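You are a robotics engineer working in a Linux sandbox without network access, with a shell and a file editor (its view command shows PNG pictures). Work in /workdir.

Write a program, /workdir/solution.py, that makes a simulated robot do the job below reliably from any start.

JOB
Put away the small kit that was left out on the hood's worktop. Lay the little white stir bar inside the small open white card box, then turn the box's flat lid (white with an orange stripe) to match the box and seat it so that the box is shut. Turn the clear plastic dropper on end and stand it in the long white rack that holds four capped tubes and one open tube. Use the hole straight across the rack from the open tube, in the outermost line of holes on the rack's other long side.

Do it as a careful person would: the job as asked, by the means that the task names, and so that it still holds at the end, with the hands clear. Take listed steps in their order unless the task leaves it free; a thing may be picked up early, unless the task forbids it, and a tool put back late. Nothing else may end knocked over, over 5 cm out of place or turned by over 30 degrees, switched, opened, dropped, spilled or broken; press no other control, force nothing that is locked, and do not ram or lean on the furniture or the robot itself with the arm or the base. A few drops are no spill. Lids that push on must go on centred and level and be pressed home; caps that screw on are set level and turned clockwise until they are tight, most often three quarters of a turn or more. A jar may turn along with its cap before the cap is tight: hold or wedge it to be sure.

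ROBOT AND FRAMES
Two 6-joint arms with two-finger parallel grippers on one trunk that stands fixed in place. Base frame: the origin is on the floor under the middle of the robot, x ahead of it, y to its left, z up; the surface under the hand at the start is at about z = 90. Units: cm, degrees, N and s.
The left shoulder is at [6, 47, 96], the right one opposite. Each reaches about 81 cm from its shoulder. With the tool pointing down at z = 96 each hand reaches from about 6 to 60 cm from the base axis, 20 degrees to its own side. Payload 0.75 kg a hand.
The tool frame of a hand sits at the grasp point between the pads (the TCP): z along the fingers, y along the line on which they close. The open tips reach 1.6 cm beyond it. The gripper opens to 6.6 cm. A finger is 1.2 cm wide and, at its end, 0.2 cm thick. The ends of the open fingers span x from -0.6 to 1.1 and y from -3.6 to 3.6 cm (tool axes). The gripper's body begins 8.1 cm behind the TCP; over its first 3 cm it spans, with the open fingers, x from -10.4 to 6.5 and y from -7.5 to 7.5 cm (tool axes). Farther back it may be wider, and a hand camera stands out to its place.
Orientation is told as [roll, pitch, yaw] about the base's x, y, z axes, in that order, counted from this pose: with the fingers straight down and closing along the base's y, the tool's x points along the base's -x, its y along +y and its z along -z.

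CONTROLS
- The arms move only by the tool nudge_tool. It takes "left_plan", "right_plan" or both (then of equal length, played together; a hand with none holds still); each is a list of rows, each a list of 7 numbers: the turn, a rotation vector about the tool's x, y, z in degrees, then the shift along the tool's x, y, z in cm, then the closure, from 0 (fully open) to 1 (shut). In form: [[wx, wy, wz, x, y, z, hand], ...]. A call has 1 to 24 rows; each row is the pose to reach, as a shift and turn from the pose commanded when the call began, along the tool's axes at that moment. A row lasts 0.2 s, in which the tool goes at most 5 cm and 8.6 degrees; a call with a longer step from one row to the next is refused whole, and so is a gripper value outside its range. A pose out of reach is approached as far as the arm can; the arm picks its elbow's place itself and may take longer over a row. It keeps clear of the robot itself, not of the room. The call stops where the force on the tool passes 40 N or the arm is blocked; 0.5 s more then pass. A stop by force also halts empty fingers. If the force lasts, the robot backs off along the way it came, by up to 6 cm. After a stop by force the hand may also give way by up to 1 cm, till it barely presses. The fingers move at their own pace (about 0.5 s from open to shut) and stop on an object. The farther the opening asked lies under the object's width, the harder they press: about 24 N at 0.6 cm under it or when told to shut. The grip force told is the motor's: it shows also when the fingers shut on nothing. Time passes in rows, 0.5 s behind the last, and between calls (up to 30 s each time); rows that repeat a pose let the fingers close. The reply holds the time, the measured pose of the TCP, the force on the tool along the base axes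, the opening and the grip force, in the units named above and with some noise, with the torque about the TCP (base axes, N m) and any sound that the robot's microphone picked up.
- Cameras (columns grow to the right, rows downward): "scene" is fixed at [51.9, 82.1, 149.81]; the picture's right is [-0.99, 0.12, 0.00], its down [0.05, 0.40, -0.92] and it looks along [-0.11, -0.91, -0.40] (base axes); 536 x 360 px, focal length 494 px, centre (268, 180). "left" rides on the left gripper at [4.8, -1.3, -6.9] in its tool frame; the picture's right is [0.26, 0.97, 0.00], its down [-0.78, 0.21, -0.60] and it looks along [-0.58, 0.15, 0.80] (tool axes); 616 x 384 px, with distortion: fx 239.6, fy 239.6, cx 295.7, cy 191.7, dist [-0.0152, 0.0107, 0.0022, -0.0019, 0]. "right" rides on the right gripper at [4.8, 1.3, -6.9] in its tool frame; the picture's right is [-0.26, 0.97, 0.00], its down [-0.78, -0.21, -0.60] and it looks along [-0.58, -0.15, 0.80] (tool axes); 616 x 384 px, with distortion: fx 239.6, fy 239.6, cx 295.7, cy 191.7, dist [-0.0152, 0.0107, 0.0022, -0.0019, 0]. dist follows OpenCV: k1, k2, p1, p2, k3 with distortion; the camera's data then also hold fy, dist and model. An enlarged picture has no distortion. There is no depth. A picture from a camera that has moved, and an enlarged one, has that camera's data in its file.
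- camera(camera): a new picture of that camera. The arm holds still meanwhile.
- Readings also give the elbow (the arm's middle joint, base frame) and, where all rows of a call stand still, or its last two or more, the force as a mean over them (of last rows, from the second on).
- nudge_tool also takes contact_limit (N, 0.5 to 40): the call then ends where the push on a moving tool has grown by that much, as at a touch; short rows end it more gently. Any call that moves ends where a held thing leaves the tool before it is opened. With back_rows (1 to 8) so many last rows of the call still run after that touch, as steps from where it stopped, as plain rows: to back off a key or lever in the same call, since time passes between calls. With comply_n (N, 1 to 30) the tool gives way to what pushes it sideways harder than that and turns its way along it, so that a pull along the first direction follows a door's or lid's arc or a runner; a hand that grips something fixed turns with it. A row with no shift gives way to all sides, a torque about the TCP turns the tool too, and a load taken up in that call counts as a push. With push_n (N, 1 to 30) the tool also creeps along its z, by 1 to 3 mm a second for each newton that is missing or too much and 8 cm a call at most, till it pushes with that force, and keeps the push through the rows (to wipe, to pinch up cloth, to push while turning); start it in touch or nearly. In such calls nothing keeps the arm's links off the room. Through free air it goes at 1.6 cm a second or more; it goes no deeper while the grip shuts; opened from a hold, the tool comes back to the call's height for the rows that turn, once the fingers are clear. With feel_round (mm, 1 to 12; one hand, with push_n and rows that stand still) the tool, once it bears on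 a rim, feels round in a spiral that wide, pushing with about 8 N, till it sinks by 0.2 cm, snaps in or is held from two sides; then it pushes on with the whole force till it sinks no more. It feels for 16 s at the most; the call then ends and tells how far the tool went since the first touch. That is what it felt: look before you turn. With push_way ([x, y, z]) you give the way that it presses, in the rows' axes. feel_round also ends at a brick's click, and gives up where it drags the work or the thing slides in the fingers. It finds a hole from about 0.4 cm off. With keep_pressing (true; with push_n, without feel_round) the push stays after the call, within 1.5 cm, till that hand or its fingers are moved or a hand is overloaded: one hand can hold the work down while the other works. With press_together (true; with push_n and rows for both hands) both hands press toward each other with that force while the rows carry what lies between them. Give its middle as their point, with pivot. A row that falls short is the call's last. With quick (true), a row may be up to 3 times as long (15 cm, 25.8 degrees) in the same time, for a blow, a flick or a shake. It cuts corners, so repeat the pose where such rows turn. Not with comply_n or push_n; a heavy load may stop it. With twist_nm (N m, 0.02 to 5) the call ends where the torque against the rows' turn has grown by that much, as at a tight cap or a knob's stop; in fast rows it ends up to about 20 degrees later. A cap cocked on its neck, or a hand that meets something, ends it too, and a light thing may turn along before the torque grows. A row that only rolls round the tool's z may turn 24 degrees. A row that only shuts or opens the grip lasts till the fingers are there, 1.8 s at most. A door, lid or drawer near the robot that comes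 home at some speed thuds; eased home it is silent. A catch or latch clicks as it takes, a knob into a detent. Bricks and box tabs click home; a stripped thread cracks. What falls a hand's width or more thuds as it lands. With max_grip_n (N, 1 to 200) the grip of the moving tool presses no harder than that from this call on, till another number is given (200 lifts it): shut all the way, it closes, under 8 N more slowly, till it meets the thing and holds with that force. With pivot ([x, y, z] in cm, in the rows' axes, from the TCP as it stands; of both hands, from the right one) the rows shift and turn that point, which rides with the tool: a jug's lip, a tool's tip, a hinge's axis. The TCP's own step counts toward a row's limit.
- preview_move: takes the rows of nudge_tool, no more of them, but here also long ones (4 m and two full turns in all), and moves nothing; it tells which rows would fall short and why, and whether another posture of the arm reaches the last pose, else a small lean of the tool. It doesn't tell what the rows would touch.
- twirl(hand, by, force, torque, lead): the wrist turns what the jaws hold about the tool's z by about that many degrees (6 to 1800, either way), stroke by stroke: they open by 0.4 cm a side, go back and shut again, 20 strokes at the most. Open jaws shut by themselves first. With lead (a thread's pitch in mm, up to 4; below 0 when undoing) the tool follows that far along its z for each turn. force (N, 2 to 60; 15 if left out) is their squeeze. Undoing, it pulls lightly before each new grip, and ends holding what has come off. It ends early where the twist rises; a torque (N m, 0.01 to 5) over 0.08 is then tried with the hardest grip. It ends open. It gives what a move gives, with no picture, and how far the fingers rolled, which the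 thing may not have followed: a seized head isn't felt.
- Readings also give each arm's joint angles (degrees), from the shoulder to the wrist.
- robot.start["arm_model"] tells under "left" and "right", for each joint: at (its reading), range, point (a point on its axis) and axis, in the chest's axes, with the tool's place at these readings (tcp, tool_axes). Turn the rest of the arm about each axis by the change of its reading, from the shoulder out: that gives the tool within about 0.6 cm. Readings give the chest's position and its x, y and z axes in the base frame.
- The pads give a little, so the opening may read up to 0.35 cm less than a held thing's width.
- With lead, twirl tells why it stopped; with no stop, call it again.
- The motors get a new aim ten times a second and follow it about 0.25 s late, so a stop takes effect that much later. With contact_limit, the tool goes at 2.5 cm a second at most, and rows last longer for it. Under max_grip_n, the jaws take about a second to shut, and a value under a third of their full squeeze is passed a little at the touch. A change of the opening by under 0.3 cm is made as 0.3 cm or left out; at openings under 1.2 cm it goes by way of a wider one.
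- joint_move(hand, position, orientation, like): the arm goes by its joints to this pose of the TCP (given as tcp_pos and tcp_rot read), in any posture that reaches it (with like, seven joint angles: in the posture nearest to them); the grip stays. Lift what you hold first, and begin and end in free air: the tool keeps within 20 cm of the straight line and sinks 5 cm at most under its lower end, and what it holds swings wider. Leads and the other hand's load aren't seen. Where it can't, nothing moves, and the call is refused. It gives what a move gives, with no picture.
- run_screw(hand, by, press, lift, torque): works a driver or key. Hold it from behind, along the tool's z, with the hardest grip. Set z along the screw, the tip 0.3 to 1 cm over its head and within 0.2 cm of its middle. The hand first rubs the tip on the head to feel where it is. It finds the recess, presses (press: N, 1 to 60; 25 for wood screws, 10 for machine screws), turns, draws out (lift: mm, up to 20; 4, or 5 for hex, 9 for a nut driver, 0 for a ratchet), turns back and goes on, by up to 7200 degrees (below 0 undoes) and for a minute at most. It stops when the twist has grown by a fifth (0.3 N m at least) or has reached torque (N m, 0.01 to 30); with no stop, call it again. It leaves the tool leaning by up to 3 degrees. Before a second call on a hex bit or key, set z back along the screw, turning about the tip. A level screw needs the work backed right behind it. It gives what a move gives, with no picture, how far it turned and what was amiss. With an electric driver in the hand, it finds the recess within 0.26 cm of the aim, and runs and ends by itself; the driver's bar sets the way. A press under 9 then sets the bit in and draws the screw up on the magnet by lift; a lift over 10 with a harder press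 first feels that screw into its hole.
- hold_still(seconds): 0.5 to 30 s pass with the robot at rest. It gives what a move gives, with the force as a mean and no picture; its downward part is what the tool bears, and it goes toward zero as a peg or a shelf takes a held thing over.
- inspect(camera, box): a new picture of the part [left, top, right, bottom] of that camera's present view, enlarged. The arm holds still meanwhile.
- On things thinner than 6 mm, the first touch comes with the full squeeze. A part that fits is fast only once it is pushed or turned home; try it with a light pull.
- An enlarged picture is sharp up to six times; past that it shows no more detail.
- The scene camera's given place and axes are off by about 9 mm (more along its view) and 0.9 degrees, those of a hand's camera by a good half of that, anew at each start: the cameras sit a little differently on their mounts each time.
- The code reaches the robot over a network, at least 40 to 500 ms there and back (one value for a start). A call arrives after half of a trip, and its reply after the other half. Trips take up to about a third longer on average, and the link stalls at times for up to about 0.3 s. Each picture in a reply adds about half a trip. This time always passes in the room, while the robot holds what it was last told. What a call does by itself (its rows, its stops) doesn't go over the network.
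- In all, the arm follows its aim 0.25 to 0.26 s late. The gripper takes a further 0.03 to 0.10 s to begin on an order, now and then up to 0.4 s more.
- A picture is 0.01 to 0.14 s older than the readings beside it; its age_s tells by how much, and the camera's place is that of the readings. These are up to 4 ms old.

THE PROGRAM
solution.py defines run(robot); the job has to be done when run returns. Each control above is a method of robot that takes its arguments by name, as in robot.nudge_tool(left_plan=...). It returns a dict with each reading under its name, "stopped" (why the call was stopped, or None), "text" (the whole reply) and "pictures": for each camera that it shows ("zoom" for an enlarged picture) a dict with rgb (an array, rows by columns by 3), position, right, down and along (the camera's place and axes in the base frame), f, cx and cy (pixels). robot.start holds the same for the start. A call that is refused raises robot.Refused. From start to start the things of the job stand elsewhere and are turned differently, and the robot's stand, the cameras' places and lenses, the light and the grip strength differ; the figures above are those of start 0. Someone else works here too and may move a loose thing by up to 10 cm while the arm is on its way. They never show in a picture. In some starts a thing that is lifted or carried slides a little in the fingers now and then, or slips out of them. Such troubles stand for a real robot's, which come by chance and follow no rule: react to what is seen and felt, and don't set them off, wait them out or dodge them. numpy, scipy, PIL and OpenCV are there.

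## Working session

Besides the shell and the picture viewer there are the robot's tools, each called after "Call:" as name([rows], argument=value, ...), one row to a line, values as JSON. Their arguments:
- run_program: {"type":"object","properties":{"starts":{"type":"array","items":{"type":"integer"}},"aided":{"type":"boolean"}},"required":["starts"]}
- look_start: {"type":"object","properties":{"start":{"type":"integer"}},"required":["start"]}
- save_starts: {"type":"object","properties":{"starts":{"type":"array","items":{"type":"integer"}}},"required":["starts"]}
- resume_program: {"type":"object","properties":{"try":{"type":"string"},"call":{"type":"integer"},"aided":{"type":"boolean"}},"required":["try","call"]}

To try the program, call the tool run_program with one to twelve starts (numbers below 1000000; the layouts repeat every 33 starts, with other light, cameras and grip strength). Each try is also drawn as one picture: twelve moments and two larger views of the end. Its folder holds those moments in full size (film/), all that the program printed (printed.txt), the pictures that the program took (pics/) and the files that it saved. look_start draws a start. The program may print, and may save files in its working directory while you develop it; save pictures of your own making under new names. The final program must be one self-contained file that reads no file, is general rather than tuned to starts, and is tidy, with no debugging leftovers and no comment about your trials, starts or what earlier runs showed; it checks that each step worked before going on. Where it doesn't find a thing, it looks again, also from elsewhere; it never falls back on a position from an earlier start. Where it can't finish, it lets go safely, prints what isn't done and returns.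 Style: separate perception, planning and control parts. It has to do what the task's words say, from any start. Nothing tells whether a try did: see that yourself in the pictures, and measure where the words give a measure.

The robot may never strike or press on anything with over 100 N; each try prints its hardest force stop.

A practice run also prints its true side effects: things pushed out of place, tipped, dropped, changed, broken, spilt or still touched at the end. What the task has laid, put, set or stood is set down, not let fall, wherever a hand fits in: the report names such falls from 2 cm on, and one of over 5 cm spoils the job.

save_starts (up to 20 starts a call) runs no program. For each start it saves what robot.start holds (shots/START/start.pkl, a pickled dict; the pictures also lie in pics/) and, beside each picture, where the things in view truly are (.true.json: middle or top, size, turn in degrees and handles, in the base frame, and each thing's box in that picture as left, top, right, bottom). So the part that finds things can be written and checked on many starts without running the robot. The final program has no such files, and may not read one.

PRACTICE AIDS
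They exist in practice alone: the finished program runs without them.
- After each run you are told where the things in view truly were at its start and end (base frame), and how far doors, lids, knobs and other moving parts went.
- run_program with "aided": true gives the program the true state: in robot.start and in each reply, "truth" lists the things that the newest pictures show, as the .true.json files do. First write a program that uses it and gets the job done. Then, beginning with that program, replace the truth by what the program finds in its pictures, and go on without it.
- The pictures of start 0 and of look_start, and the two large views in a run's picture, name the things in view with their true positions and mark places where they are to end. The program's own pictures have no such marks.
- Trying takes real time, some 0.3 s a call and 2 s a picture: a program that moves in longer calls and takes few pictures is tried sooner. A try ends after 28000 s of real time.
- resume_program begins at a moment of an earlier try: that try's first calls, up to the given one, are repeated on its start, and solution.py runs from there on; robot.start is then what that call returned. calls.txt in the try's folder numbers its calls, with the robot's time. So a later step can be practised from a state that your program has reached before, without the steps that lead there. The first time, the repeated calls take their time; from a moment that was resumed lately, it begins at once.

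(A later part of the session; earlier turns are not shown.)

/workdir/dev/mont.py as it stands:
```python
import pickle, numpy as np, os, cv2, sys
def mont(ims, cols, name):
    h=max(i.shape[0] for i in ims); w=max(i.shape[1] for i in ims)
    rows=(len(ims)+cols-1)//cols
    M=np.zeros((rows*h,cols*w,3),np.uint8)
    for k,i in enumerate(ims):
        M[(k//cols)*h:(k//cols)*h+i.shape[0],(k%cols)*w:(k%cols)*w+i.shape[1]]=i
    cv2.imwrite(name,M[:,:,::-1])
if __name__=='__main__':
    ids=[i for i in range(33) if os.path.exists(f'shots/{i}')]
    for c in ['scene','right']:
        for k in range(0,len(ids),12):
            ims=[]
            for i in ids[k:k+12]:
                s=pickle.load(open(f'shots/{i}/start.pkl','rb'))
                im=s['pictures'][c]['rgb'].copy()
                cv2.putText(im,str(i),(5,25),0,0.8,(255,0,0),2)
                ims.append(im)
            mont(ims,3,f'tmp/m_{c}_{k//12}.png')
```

View /workdir/tmp/m_scene_0.png

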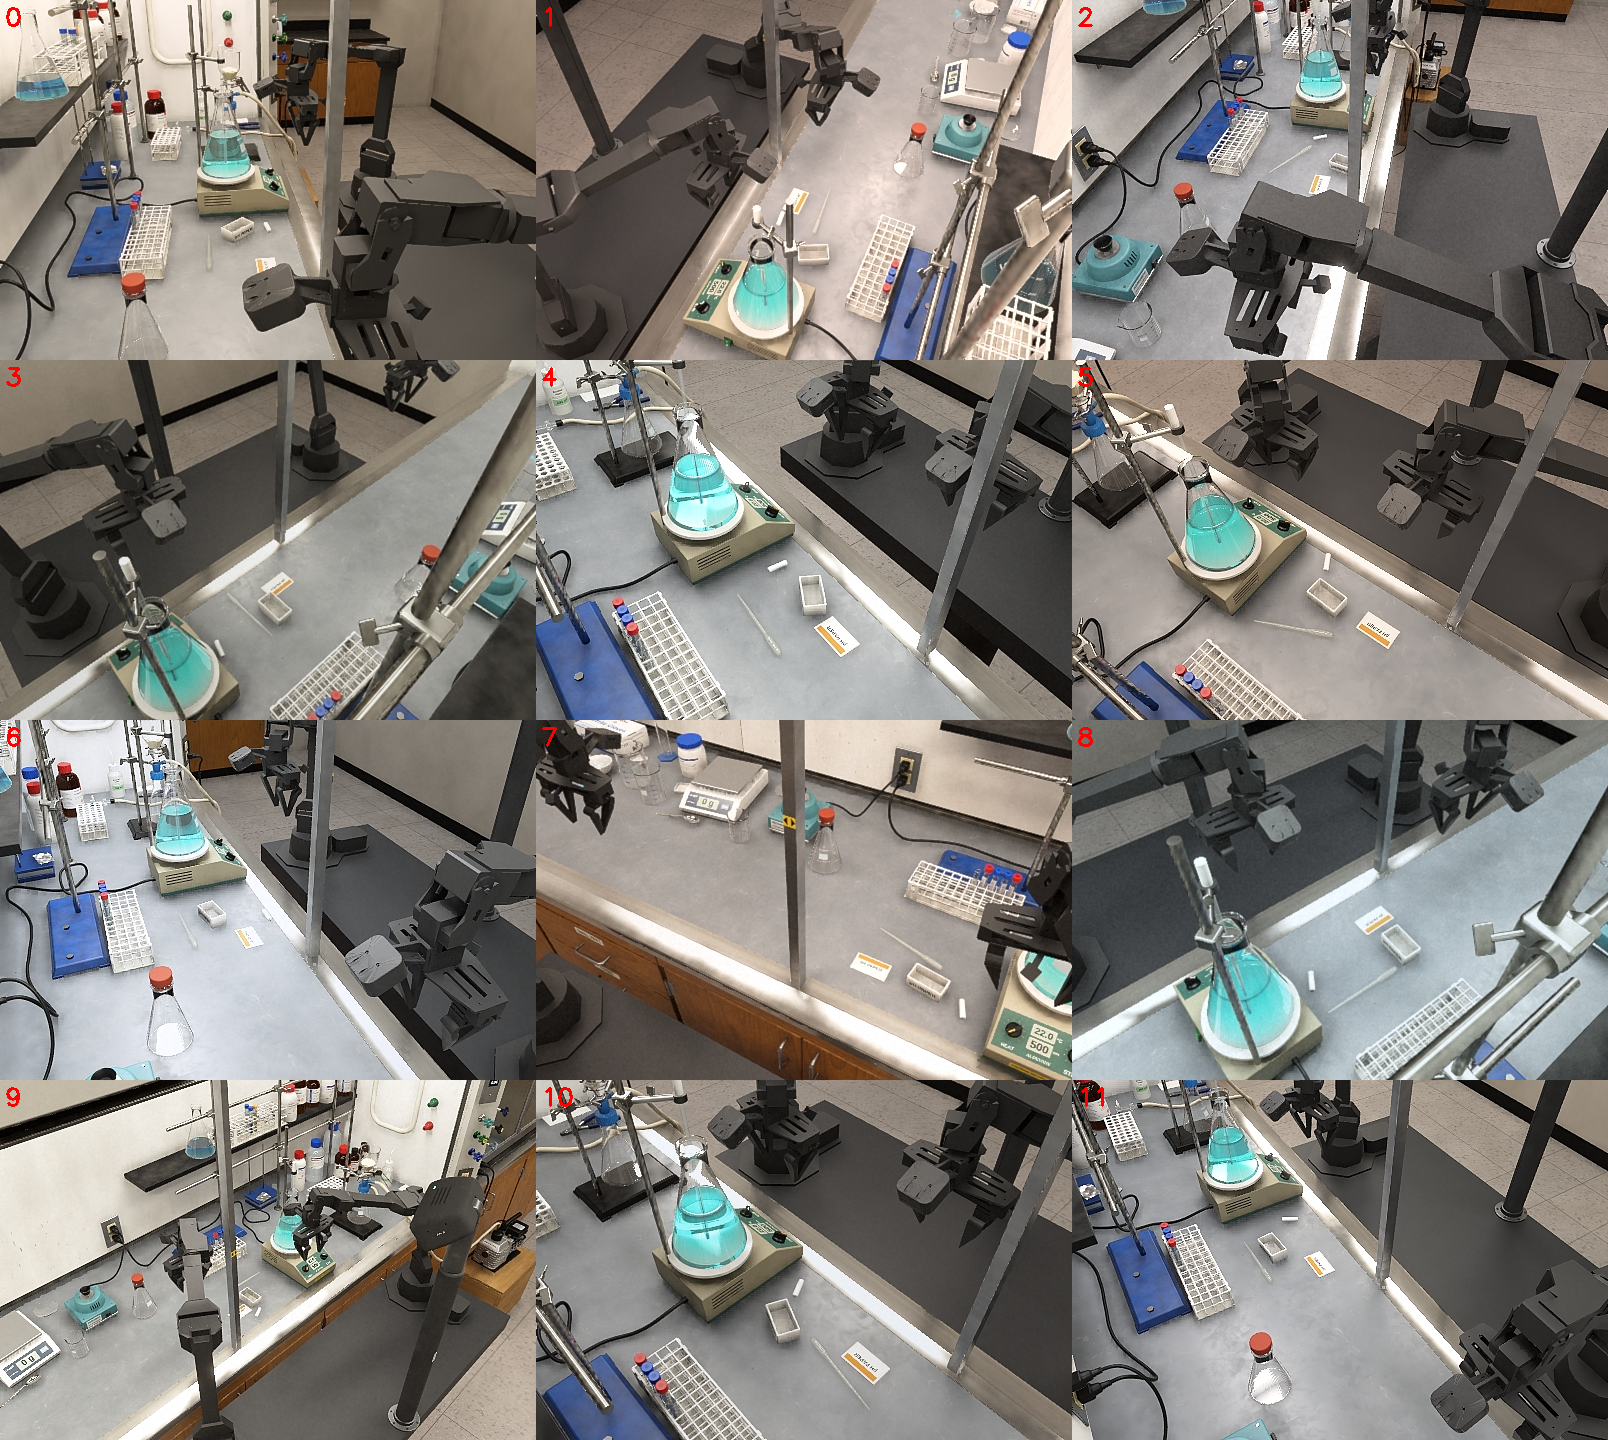

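View /workdir/tmp/m_scene_1.png

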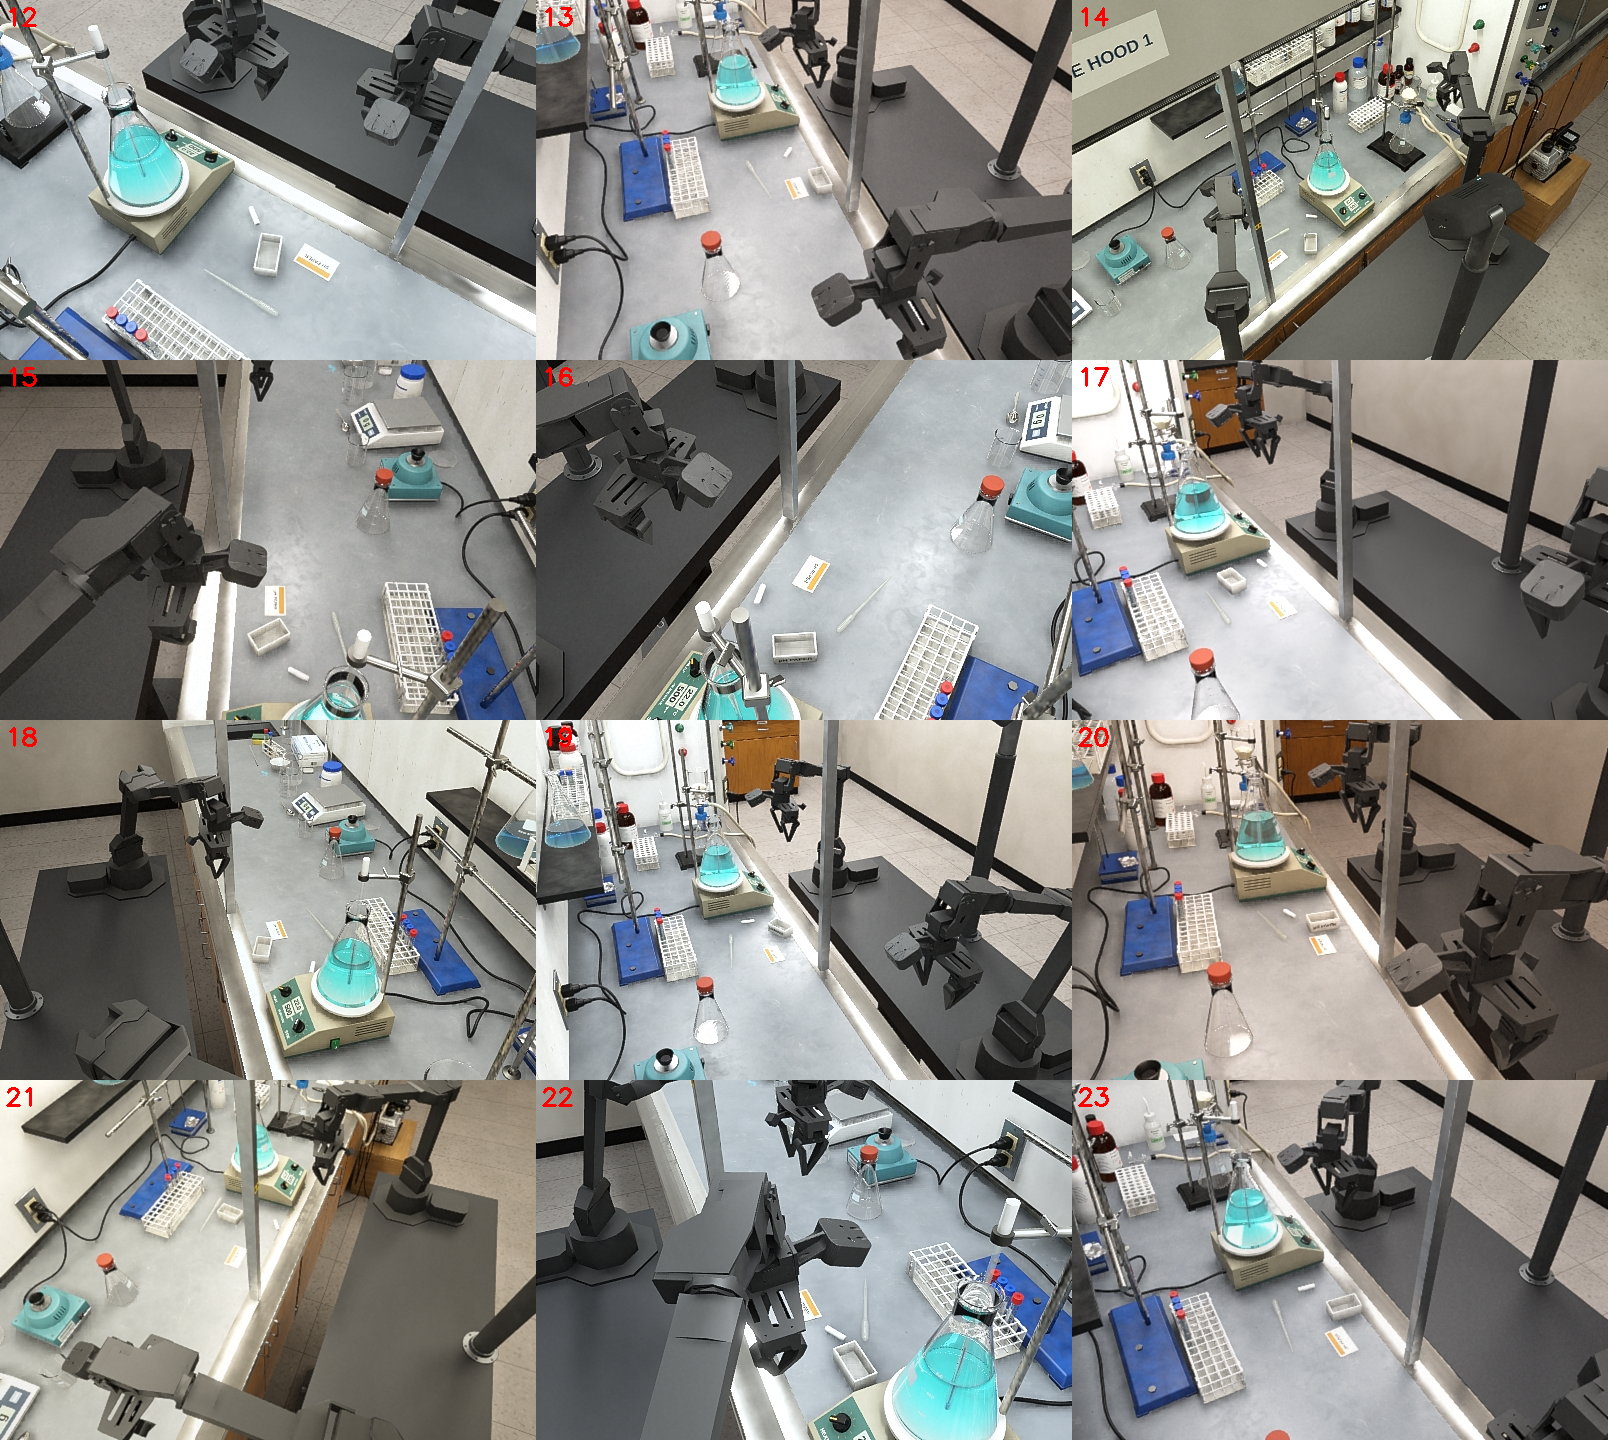

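View /workdir/tmp/m_scene_2.png

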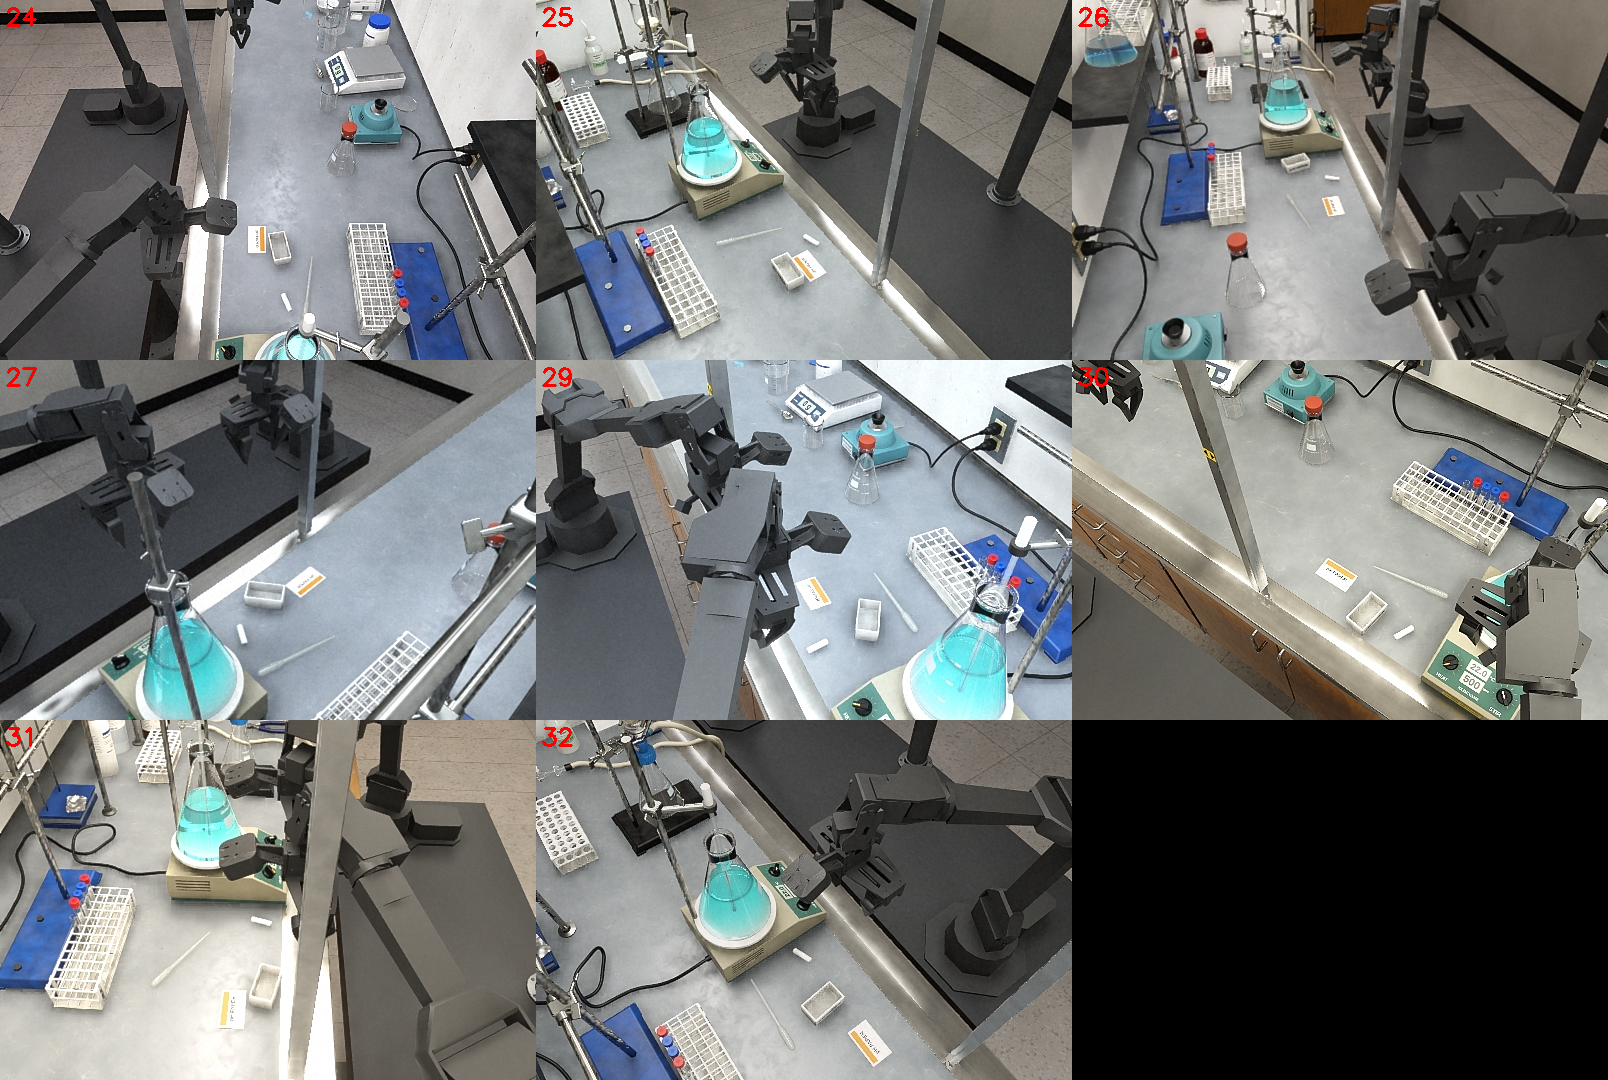

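View /workdir/tmp/m_right_0.png

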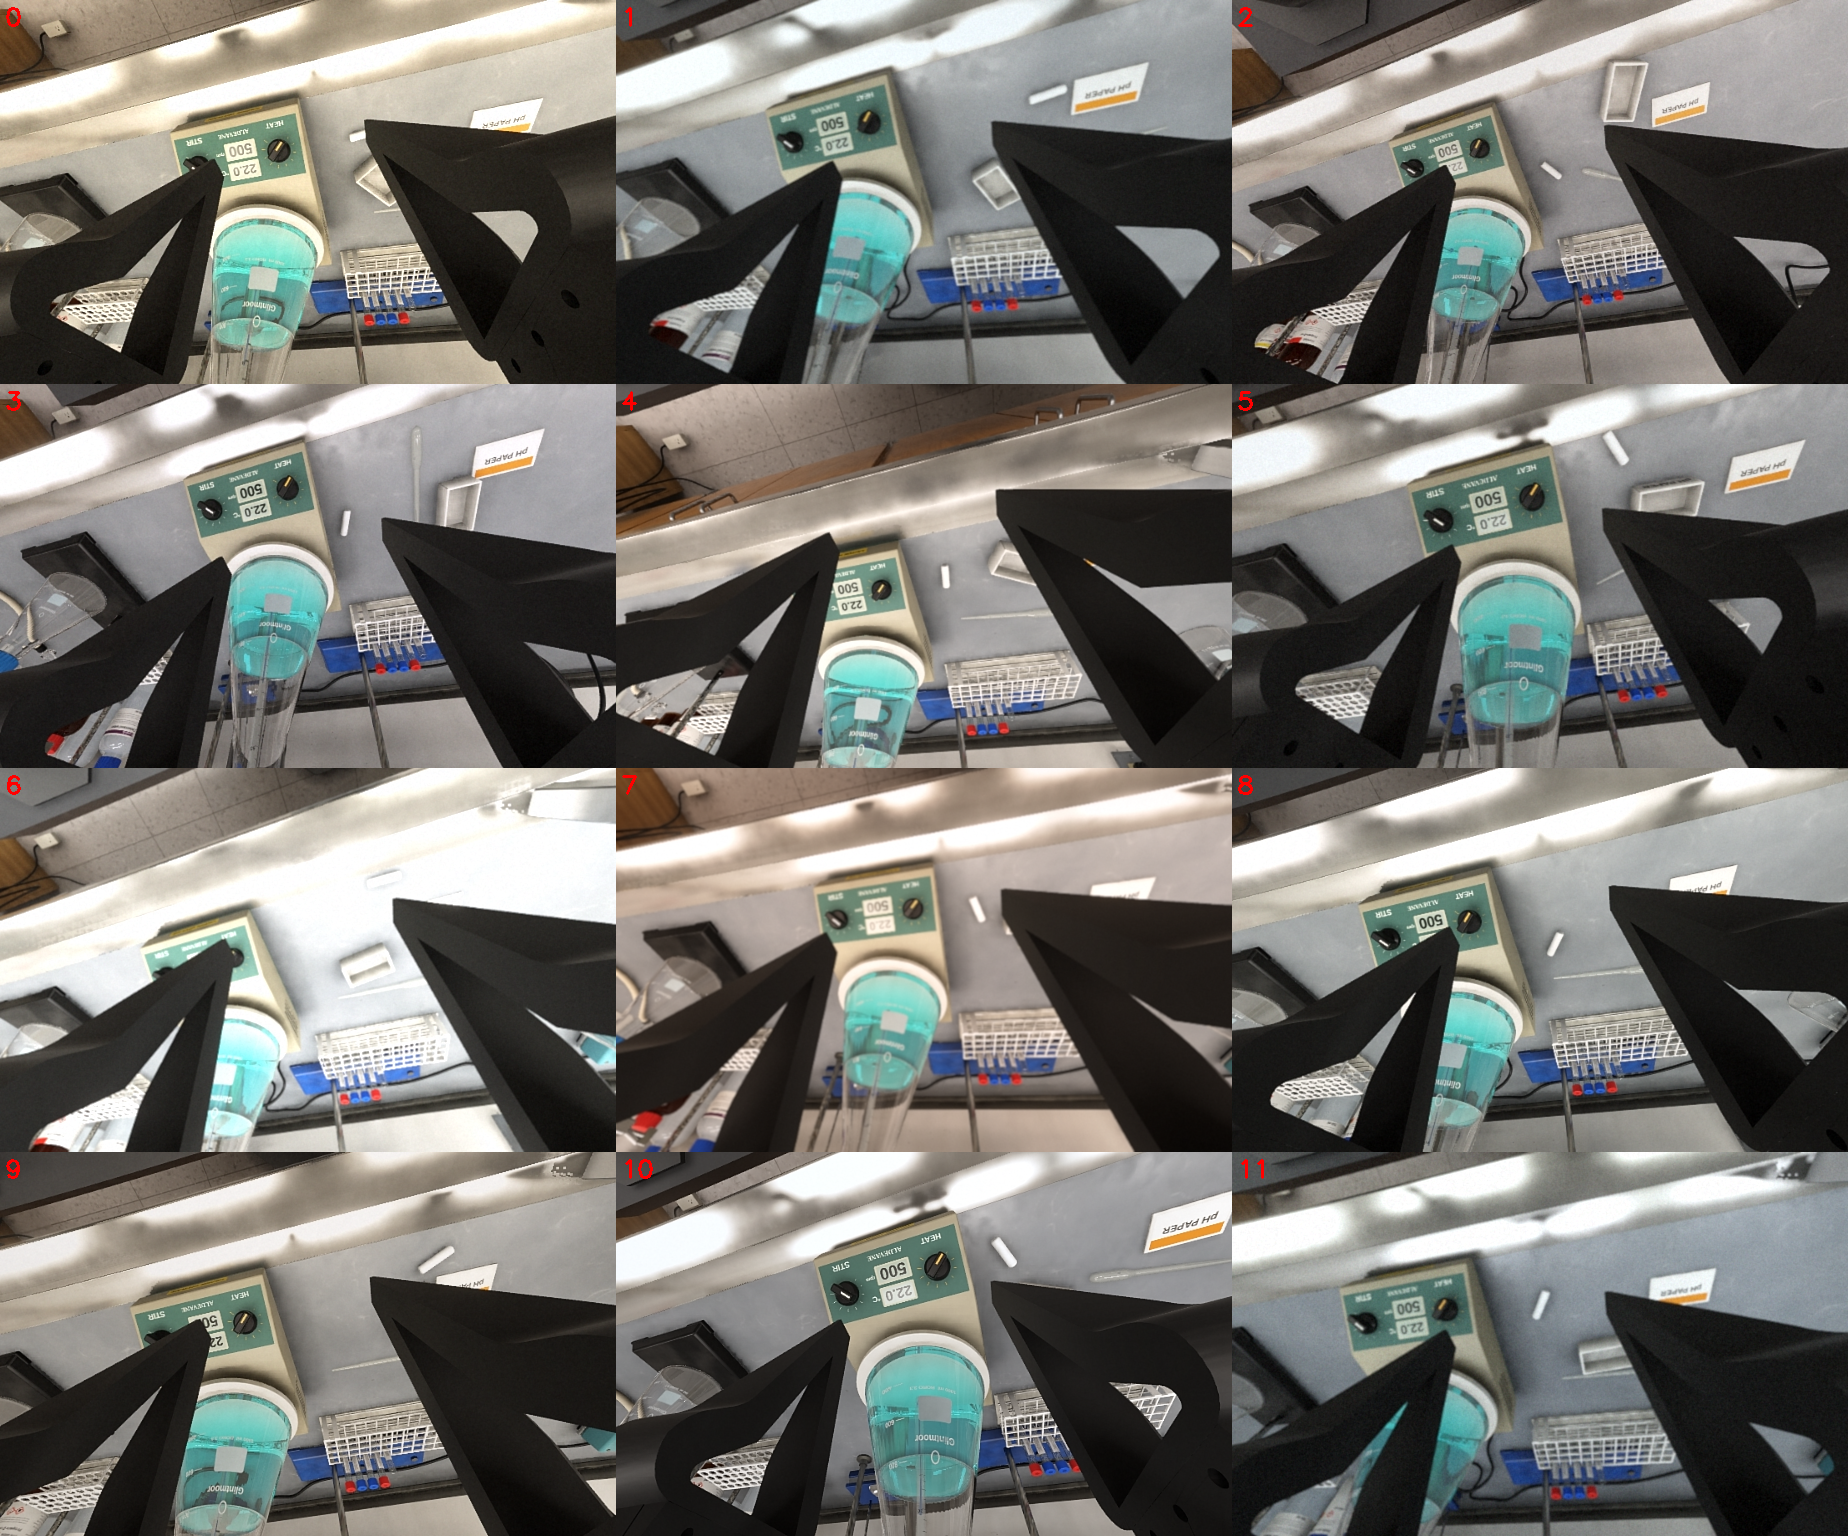

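```bash
cd /workdir; cat > solution.py <<'E'
import numpy as np, pickle, os, sys, time
def proj(p,X):
    d=np.array(X)-p['position']
    z=d@p['along']
    return p['cx']+p['f']*(d@p['right'])/z, p['cy']+p['f']*(d@p['down'])/z
def run(robot):
    print(os.getcwd(), sys.version, os.listdir('.'), os.path.exists('/workdir/dev'), os.cpu_count())
    s=robot.start
    print(s.keys())
    print(s.get('truth'))
    print([a for a in dir(robot) if not a.startswith('_')])
    p=s['pictures']['scene']
    T={t['name']:t for t in s['truth']} if isinstance(s['truth'],list) else {t['name']:t for t in s['truth']['things']}
    log=[]
    for n,w in [('stir bar',45),('indicator paper box',45),('box lid',45),('dropper',70),('sample rack front hole',100)]:
        if n not in T: continue
        u,v=proj(p,T[n].get('centre',T[n].get('top')))
        r=robot.inspect(camera='scene',box=[max(0,int(u-w)),max(0,int(v-w*2/3)),min(536,int(u+w)),min(360,int(v+w*2/3))])
        print(n,r['text'],{k:(v.shape if k=='rgb' else v) for k,v in r['pictures']['zoom'].items()})
    for h in ['left','right']:
        u,v=proj(p,np.array(s[h+'_tcp_pos'])+[0,0,10])
        w=110
        try:
            r=robot.inspect(camera='scene',box=[max(0,int(u-w)),max(0,int(v-w*2/3)),min(536,int(u+w)),min(360,int(v+w*2/3))])
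        except robot.Refused as e: print(e)
    r=robot.nudge_tool(right_plan=[[0,0,0,0,0,0,0]]*2)
    print(r['text'], r.keys(), r['pictures'].keys())
    r=robot.nudge_tool(right_plan=[[0,0,0,0,0,-1,0.5]]*2)
    print(r['text'])
    r=robot.preview_move(right_plan=[[0,0,0,-70,0,-1,0.5]])
    print(r['text'], r.keys())
    r=robot.camera(camera='right')
    print(r['text'], r.keys())
    r=robot.inspect(camera='right',box=[200,100,400,250])
    print(r['text'], {k:(v.shape if k=='rgb' else v) for k,v in r['pictures']['zoom'].items()})
    r=robot.inspect(camera='right',box=[0,0,616,384])
    print(r['text'], {k:(v.shape if k=='rgb' else v) for k,v in r['pictures']['zoom'].items()})
E
```

```text
(no output)
```

Call:
run_program(starts=[4], aided=true)

```text
start 4: the program ran to its end; ended at 5 s after 13 calls; force stops 0; side effects: none; picture: runs/003_start4/film.png
truly, at the start (base frame, cm): stir bar middle [47.1, -18.7, 90.5], turned 174.0 degrees; indicator paper box middle [46.5, -8.7, 91.3], turned 61.0 degrees; dropper middle [57.3, -9.8, 90.7], turned -95.0 degrees; sample rack front hole top [70.2, -11.5, 90.5], turned -92.0 degrees; heat knob middle [42.9, -26.5, 96.6], turned to 0.0 degrees (shut 0.0, open 270.0); stir knob middle [42.9, -36.0, 96.6], turned to 90.0 degrees (shut 0.0, open 270.0); large flask middle [54.8, -31.0, 110.1], turned -104.0 degrees; thermometer middle [54.8, -31.4, 116.6], turned -135.0 degrees; box lid middle [48.0, 0.0, 90.1], turned -90.0 degrees; hotplate stirrer middle [51.3, -31.2, 115.0], turned -90.0 degrees
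truly, at the end (base frame, cm): stir bar middle [47.1, -18.7, 90.5], turned 174.0 degrees; indicator paper box middle [46.5, -8.7, 91.3], turned 61.0 degrees; dropper middle [57.3, -9.8, 90.7], turned -95.0 degrees; sample rack front hole top [70.2, -11.5, 90.5], turned -92.0 degrees; heat knob middle [42.9, -26.5, 96.6], turned to 0.0 degrees (shut 0.0, open 270.0); stir knob middle [42.9, -36.0, 96.6], turned to 90.0 degrees (shut 0.0, open 270.0); large flask middle [54.8, -31.0, 110.1], turned -104.0 degrees; thermometer middle [54.8, -31.4, 116.6], turned -135.0 degrees; box lid middle [48.0, 0.0, 90.1], turned -90.0 degrees; hotplate stirrer middle [51.3, -31.2, 115.0], turned -90.0 degrees
truly, parts that move: heat knob turns from 0 (shut) to 270 (open) degrees: 0 at the start, 0 to 0 on the way, 0 at the end; stir knob turns from 0 (shut) to 270 (open) degrees: 90 at the start, 90 to 90 on the way, 90 at the end
.3]
right_mean force: [0.13, 0.57, 0.76]
right_wrist_torque: [-0.06, -0.01, -0.03]
right_width: 6.6
right_grip_force: 0.0
right_joint angles: [49.6, 3.6, 0.0, 75.3, 0.0, 101.7, 49.4]
right_elbow: [11.1, -41.09, 125.6]
right joints allow a turn about the tool's z of: [120.0, -220.0]
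chest position: [0.02, 0.0, 95.99]
chest axes: [[1.0, 0.0, 0.0], [0.0, 1.0, 0.0], [0.0, 0.0, 1.0]] dict_keys(['stopped', 'text', 't', 'left_tcp_pos', 'left_tcp_rot', 'left_force', 'left_mean force', 'left_wrist_torque', 'left_width', 'left_grip_force', 'left_joint angles', 'left_elbow', 'right_tcp_pos', 'right_tcp_rot', 'right_force', 'right_mean force', 'right_wrist_torque', 'right_width', 'right_grip_force', 'right_joint angles', 'right_elbow', "right joints allow a turn about the tool's z of", 'chest position', 'chest axes', 'truth', 'pictures']) dict_keys([])
t: 4.0
left_tcp_pos: [28.46, 5.46, 111.26]
left_tcp_rot: [0.7, 0.6, -0.1]
left_force: [-5.6, 11.6, -9.5]
left_wrist_torque: [-0.28, -0.17, -0.02]
left_width: 6.6
left_grip_force: 0.1
left_joint angles: [61.5, 30.0, 0.0, 36.0, 0.2, 114.9, 61.5]
left_elbow: [15.58, 29.31, 118.99]
right_tcp_pos: [29.93, -18.91, 112.41]
right_tcp_rot: [-0.3, 0.2, 0.1]
right_force: [-8.7, -10.6, -11.3]
right_wrist_torque: [0.36, -0.31, 0.02]
right_width: 3.3
right_grip_force: 0.0
right_joint angles: [49.6, 3.6, 0.0, 73.3, 0.0, 103.5, 49.4]
right_elbow: [11.1, -41.09, 125.6]
right joints allow a turn about the tool's z of: [120.0, -220.0]
chest position: [0.02, 0.0, 95.99]
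chest axes: [[1.0, 0.0, 0.0], [0.0, 1.0, 0.0], [0.0, 0.0, 1.0]]
right hand would fall short: row 1 (row 1: joint 5 at its end (1 is at the shoulder); short by 54.8 cm and 0.0 degrees; no clear posture reaches the last pose from here) dict_keys(['stopped', 'text', 'right hand would fall short', 'truth', 'pictures'])
taken dict_keys(['stopped', 'text', 'taken', 'truth', 'pictures'])
2.55 times; it has an f, cx and cy of its own {'position': array([ 25.21, -17.62, 119.32]), 'right': array([ 0.2537,  0.9672, -0.0043]), 'down': array([ 0.7779, -0.2013,  0.5953]), 'along': array([ 0.575 , -0.1545, -0.8035]), 'f': 611.2, 'cx': 296.0, 'cy': 236.0, 'age_s': 0.044, 'rgb': (385, 616, 3)}
1.00 times; it has an f, cx and cy of its own {'position': array([ 25.21, -17.61, 119.33]), 'right': array([ 0.2537,  0.9672, -0.0042]), 'down': array([ 0.7779, -0.2013,  0.5953]), 'along': array([ 0.575 , -0.1544, -0.8035]), 'f': 238.9, 'cx': 295.9, 'cy': 193.1, 'age_s': 0.037, 'rgb': (385, 616, 3)}
```

```bash
cd /workdir; ls -R runs/003_start4; cut -c1-900 runs/003_start4/printed.txt | head -60; cat runs/003_start4/calls.txt
```

```text
runs/003_start4:
calls.txt
film
film.png
pics
printed.txt
solution.py

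runs/003_start4/film:
00_0s.png
01_0s.png
02_0s.png
03_5s.png
04_5s.png
05_5s.png
06_5s.png
07_5s.png
08_5s.png
09_5s.png
10_5s.png
11_5s.png

runs/003_start4/pics:
000_left.json
000_left.png
000_right.json
000_right.png
000_scene.json
000_scene.png
001_zoom.json
001_zoom.png
002_zoom.json
002_zoom.png
003_zoom.json
003_zoom.png
004_zoom.json
004_zoom.png
005_zoom.json
005_zoom.png
006_zoom.json
006_zoom.png
007_zoom.json
007_zoom.png
011_right.json
011_right.png
012_zoom.json
012_zoom.png
013_zoom.json
013_zoom.png
/workdir/runs/003_start4 3.13.15 (main, Aug  5 2026, 12:25:43) [GCC 15.3.0] ['.link', 'solution.py', 'printed.txt', 'pics'] True 2
dict_keys(['stopped', 'text', 't', 'left_tcp_pos', 'left_tcp_rot', 'left_force', 'left_wrist_torque', 'left_width', 'left_grip_force', 'left_joint angles', 'left_elbow', 'right_tcp_pos', 'right_tcp_rot', 'right_force', 'right_wrist_torque', 'right_width', 'right_grip_force', 'right_joint angles', 'right_elbow', 'chest position', 'chest axes', 'truth', 'pictures', 'arm_model'])
[{'name': 'stir bar', 'centre': [47.1, -18.7, 90.5], 'size': [3.8, 1.0, 1.0], 'yaw': 174.0, 'tilt': 0, 'foot_top_z': [90.0, 91.0]}, {'name': 'indicator paper box', 'centre': [46.5, -8.7, 91.3], 'size': [7.0, 4.0, 2.7], 'yaw': 61.0, 'tilt': 0, 'foot_top_z': [90.0, 92.7]}, {'name': 'dropper', 'centre': [57.3, -9.8, 90.7], 'size': [15.5, 1.3, 1.4], 'yaw': -95.0, 'tilt': 0, 'foot_top_z': [90.0, 91.4]}, {'name': 'sample rack front hole', 'top': [70.2, -11.5, 90.5], 'size': [1.7, 1.7], 'yaw': -92.0}, {'name': 'heat knob', 'centre': [42.9, -26.5, 96.6], 'handles': [[42.8, -26.5, 96.8]], 'moves': 'turns', 'axis': [0.49, 0.0, -0.87], 'pivot': [43.2, -26.5, 96.0], 'now': 0.0, 'shut_open': [0.0, 270.0]}, {'name': 'stir knob', 'centre': [42.9, -36.0, 96.6], 'handles': [[42.8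, -36.0, 96.8]], 'moves': 'turns', 'axis': [0.49, 0.0, -0.87], 'pivot': [43.2, -36.0, 96.0], 'now': 90.0, 'shut_open': [0.0, 27
['Refused', 'start']
stir bar 5.96 times; it has an f, cx and cy of its own {'position': array([ 81.59,  34.33, 158.95]), 'right': array([-0.7989,  0.6015,  0.    ]), 'down': array([ 0.4162,  0.5528, -0.722 ]), 'along': array([-0.4343, -0.5768, -0.6919]), 'f': 2945.3, 'cx': 410.9, 'cy': 1.3, 'age_s': 0.072, 'rgb': (360, 536, 3)}
indicator paper box 5.96 times; it has an f, cx and cy of its own {'position': array([ 81.59,  34.33, 158.95]), 'right': array([-0.7989,  0.6015,  0.    ]), 'down': array([ 0.4162,  0.5528, -0.722 ]), 'along': array([-0.4343, -0.5768, -0.6919]), 'f': 2945.3, 'cx': 196.5, 'cy': -171.4, 'age_s': 0.084, 'rgb': (360, 536, 3)}
box lid 5.96 times; it has an f, cx and cy of its own {'position': array([ 81.59,  34.33, 158.95]), 'right': array([-0.7989,  0.6015,  0.    ]), 'down': array([ 0.4162,  0.5528, -0.722 ]), 'along': array([-0.4343, -0.5768, -0.6919]), 'f': 2945.3, 'cx': 47.6, 'cy': -415.6, 'age_s': 0.097, 'rgb': (360, 536, 3)}
dropper 3.83 times; it has an f, cx and cy of its own {'position': array([ 81.59,  34.33, 158.95]), 'right': array([-0.7989,  0.6015,  0.    ]), 'down': array([ 0.4162,  0.5528, -0.722 ]), 'along': array([-0.4343, -0.5768, -0.6919]), 'f': 1893.4, 'cx': 432.6, 'cy': -155.0, 'age_s': 0.09, 'rgb': (360, 536, 3)}
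sample rack front hole 2.68 times; it has an f, cx and cy of its own {'position': array([ 81.59,  34.33, 158.95]), 'right': array([-0.7989,  0.6015,  0.    ]), 'down': array([ 0.4162,  0.5528, -0.722 ]), 'along': array([-0.4343, -0.5768, -0.6919]), 'f': 1325.4, 'cx': 578.9, 'cy': -122.4, 'age_s': 0.082, 'rgb': (360, 536, 3)}
t: 2.9
left_tcp_pos: [28.45, 5.44, 111.23]
left_tcp_rot: [0.8, 0.6, -0.1]
left_force: [-7.3, 12.5, -9.8]
left_mean force: [-7.41, 13.29, -10.53]
left_wrist_torque: [-0.28, -0.21, 0.03]
left_width: 6.6
left_grip_force: 0.0
left_joint angles: [61.5, 30.0, 0.0, 36.1, 0.2, 114.9, 61.5]
left_elbow: [15.58, 29.31, 118.99]
right_tcp_pos: [30.04, -18.81, 111.39]
right_tcp_rot: [-0.5, 0.3, 0.1]
right_force: [0.3, 1.0, 1.3]
right_mean force: [0.13, 0.57, 0.76]
right_wrist_torque: [-0.06, -0.01, -0.03]
right_width: 6.6
right_grip_force: 0.0
right_joint angles: [49.6, 3.6, 0.0, 75.3, 0.0, 101.7, 49.4]
right_elbow: [11.1, -41.09, 125.6]
right joints allow a turn about the tool's z of: [120.0, -220.0]
chest position: [0.02, 0.0, 95.99]
chest axes: [[1.0, 0.0, 0.0], [0.0, 1.0, 0.0], [0.0, 0.0, 1.0]] dict_keys(['stopped', 'text', 't', 'left_tcp_pos', 'left_tcp_rot', 'left_force', 'left_mean force', 'left_wrist_torque', 'left_width', 'left_grip_force', 'left_joint angles', 'left_elbow', 'right_tcp_pos', 'right_tcp_rot', 'right_force', 'right_mean force', 'right_wrist_torque', 'right_width', 'right_grip_force', 'right_joint angles', 'right_elbow', "right joints allow a turn about the tool's z of", 'chest position', 'chest axes', 'truth', 'pictures']) dict_keys([])
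t: 4.0
left_tcp_pos: [28.46, 5.46, 111.26]
left_tcp_rot: [0.7, 0.6, -0.1]
left_force: [-5.6, 11.6, -9.5]
left_wrist_torque: [-0.28, -0.17, -0.02]
left_width: 6.6
left_grip_force: 0.1
left_joint angles: [61.5, 30.0, 0.0, 36.0, 0.2, 114.9, 61.5]
left_elbow: [15.58, 29.31, 118.99]
right_tcp_pos: [29.93, -18.91, 112.41]
right_tcp_rot: [-0.3, 0.2, 0.1]
right_force: [-8.7, -10.6, -11.3]
right_wrist_torque: [0.36, -0.31, 0.02]
right_width: 3.3
right_grip_force: 0.0
right_joint angles: [49.6, 3.6, 0.0, 73.3, 0.0, 103.5, 49.4]
right_elbow: [11.1, -41.09, 125.6]
right joints allow a turn about the tool's z of: [120.0, -220.0]
chest position: [0.02, 0.0, 95.99]
chest axes: [[1.0, 0.0, 0.0], [0.0, 1.0, 0.0], [0.0, 0.0, 1.0]]
right hand would fall short: row 1 (row 1: joint 5 at its end (1 is at the shoulder); short by 54.8 cm and 0.0 degrees; no clear posture reaches the last pose from here) dict_keys(['stopped', 'text', 'right hand would fall short', 'truth', 'pictures'])
taken dict_keys(['stopped', 'text', 'taken', 'truth', 'pictures'])
2.55 times; it has an f, cx and cy of its own {'position': array([ 25.21, -17.62, 119.32]), 'right': array([ 0.2537,  0.9672, -0.0043]), 'down': array([ 0.7779, -0.2013,  0.5953]), 'along': array([ 0.575 , -0.1545, -0.8035]), 'f': 611.2, 'cx': 296.0, 'cy': 236.0, 'age_s': 0.044, 'rgb': (385, 616, 3)}
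1.00 times; it has an f, cx and cy of its own {'position': array([ 25.21, -17.61, 119.33]), 'right': array([ 0.2537,  0.9672, -0.0042]), 'down': array([ 0.7779, -0.2013,  0.5953]), 'along': array([ 0.575 , -0.1544, -0.8035]), 'f': 238.9, 'cx': 295.9, 'cy': 193.1, 'age_s': 0.037, 'rgb': (385, 616, 3)}
1 0.1 s inspect
2 0.4 s inspect
3 0.7 s inspect
4 0.9 s inspect
5 1.2 s inspect
6 1.5 s inspect
7 1.7 s inspect
8 2.9 s nudge_tool
9 4.0 s nudge_tool
10 4.2 s preview_move
11 4.4 s camera
12 4.8 s inspect
13 5.0 s inspect
```

View /workdir/runs/003_start4/film.png

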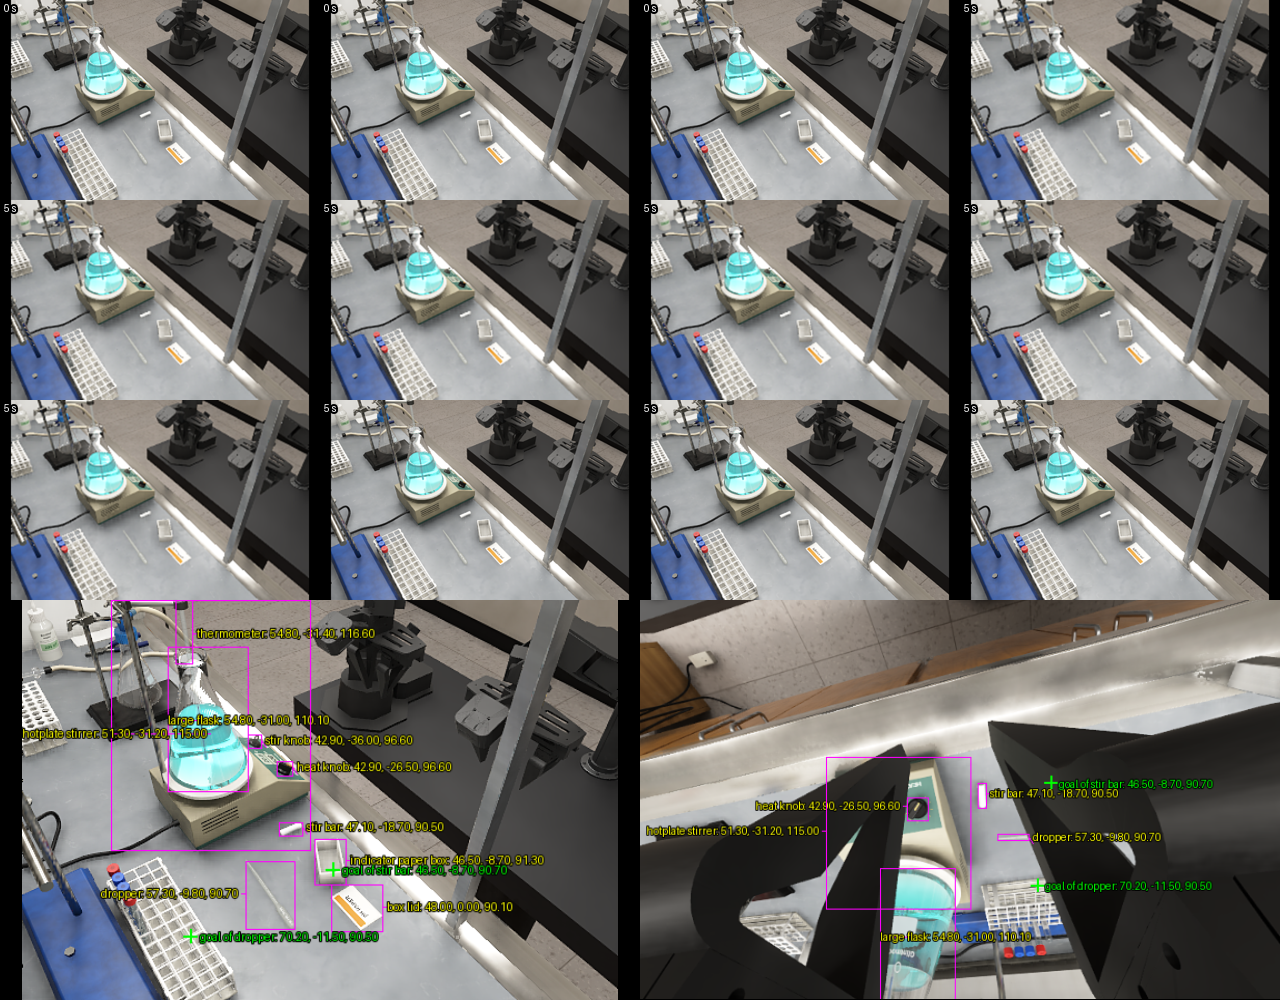

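```bash
cd /workdir; cat > dev/mm.py <<'E'
import sys, cv2, numpy as np, os
sys.path.insert(0,'/workdir/dev')
from mont import mont
out=sys.argv[1]; cols=int(sys.argv[2])
ims=[]
for f in sys.argv[3:]:
    im=cv2.imread(f)[:,:,::-1].copy()
    cv2.putText(im,os.path.basename(f)[:-4],(5,18),0,0.55,(255,0,0),2)
    ims.append(im)
mont(ims,cols,out)
E
python3 dev/mm.py tmp/a.png 3 runs/003_start4/pics/00[1-7]_zoom.png runs/003_start4/pics/01[1-2]*.png
```

```text
(no output)
```

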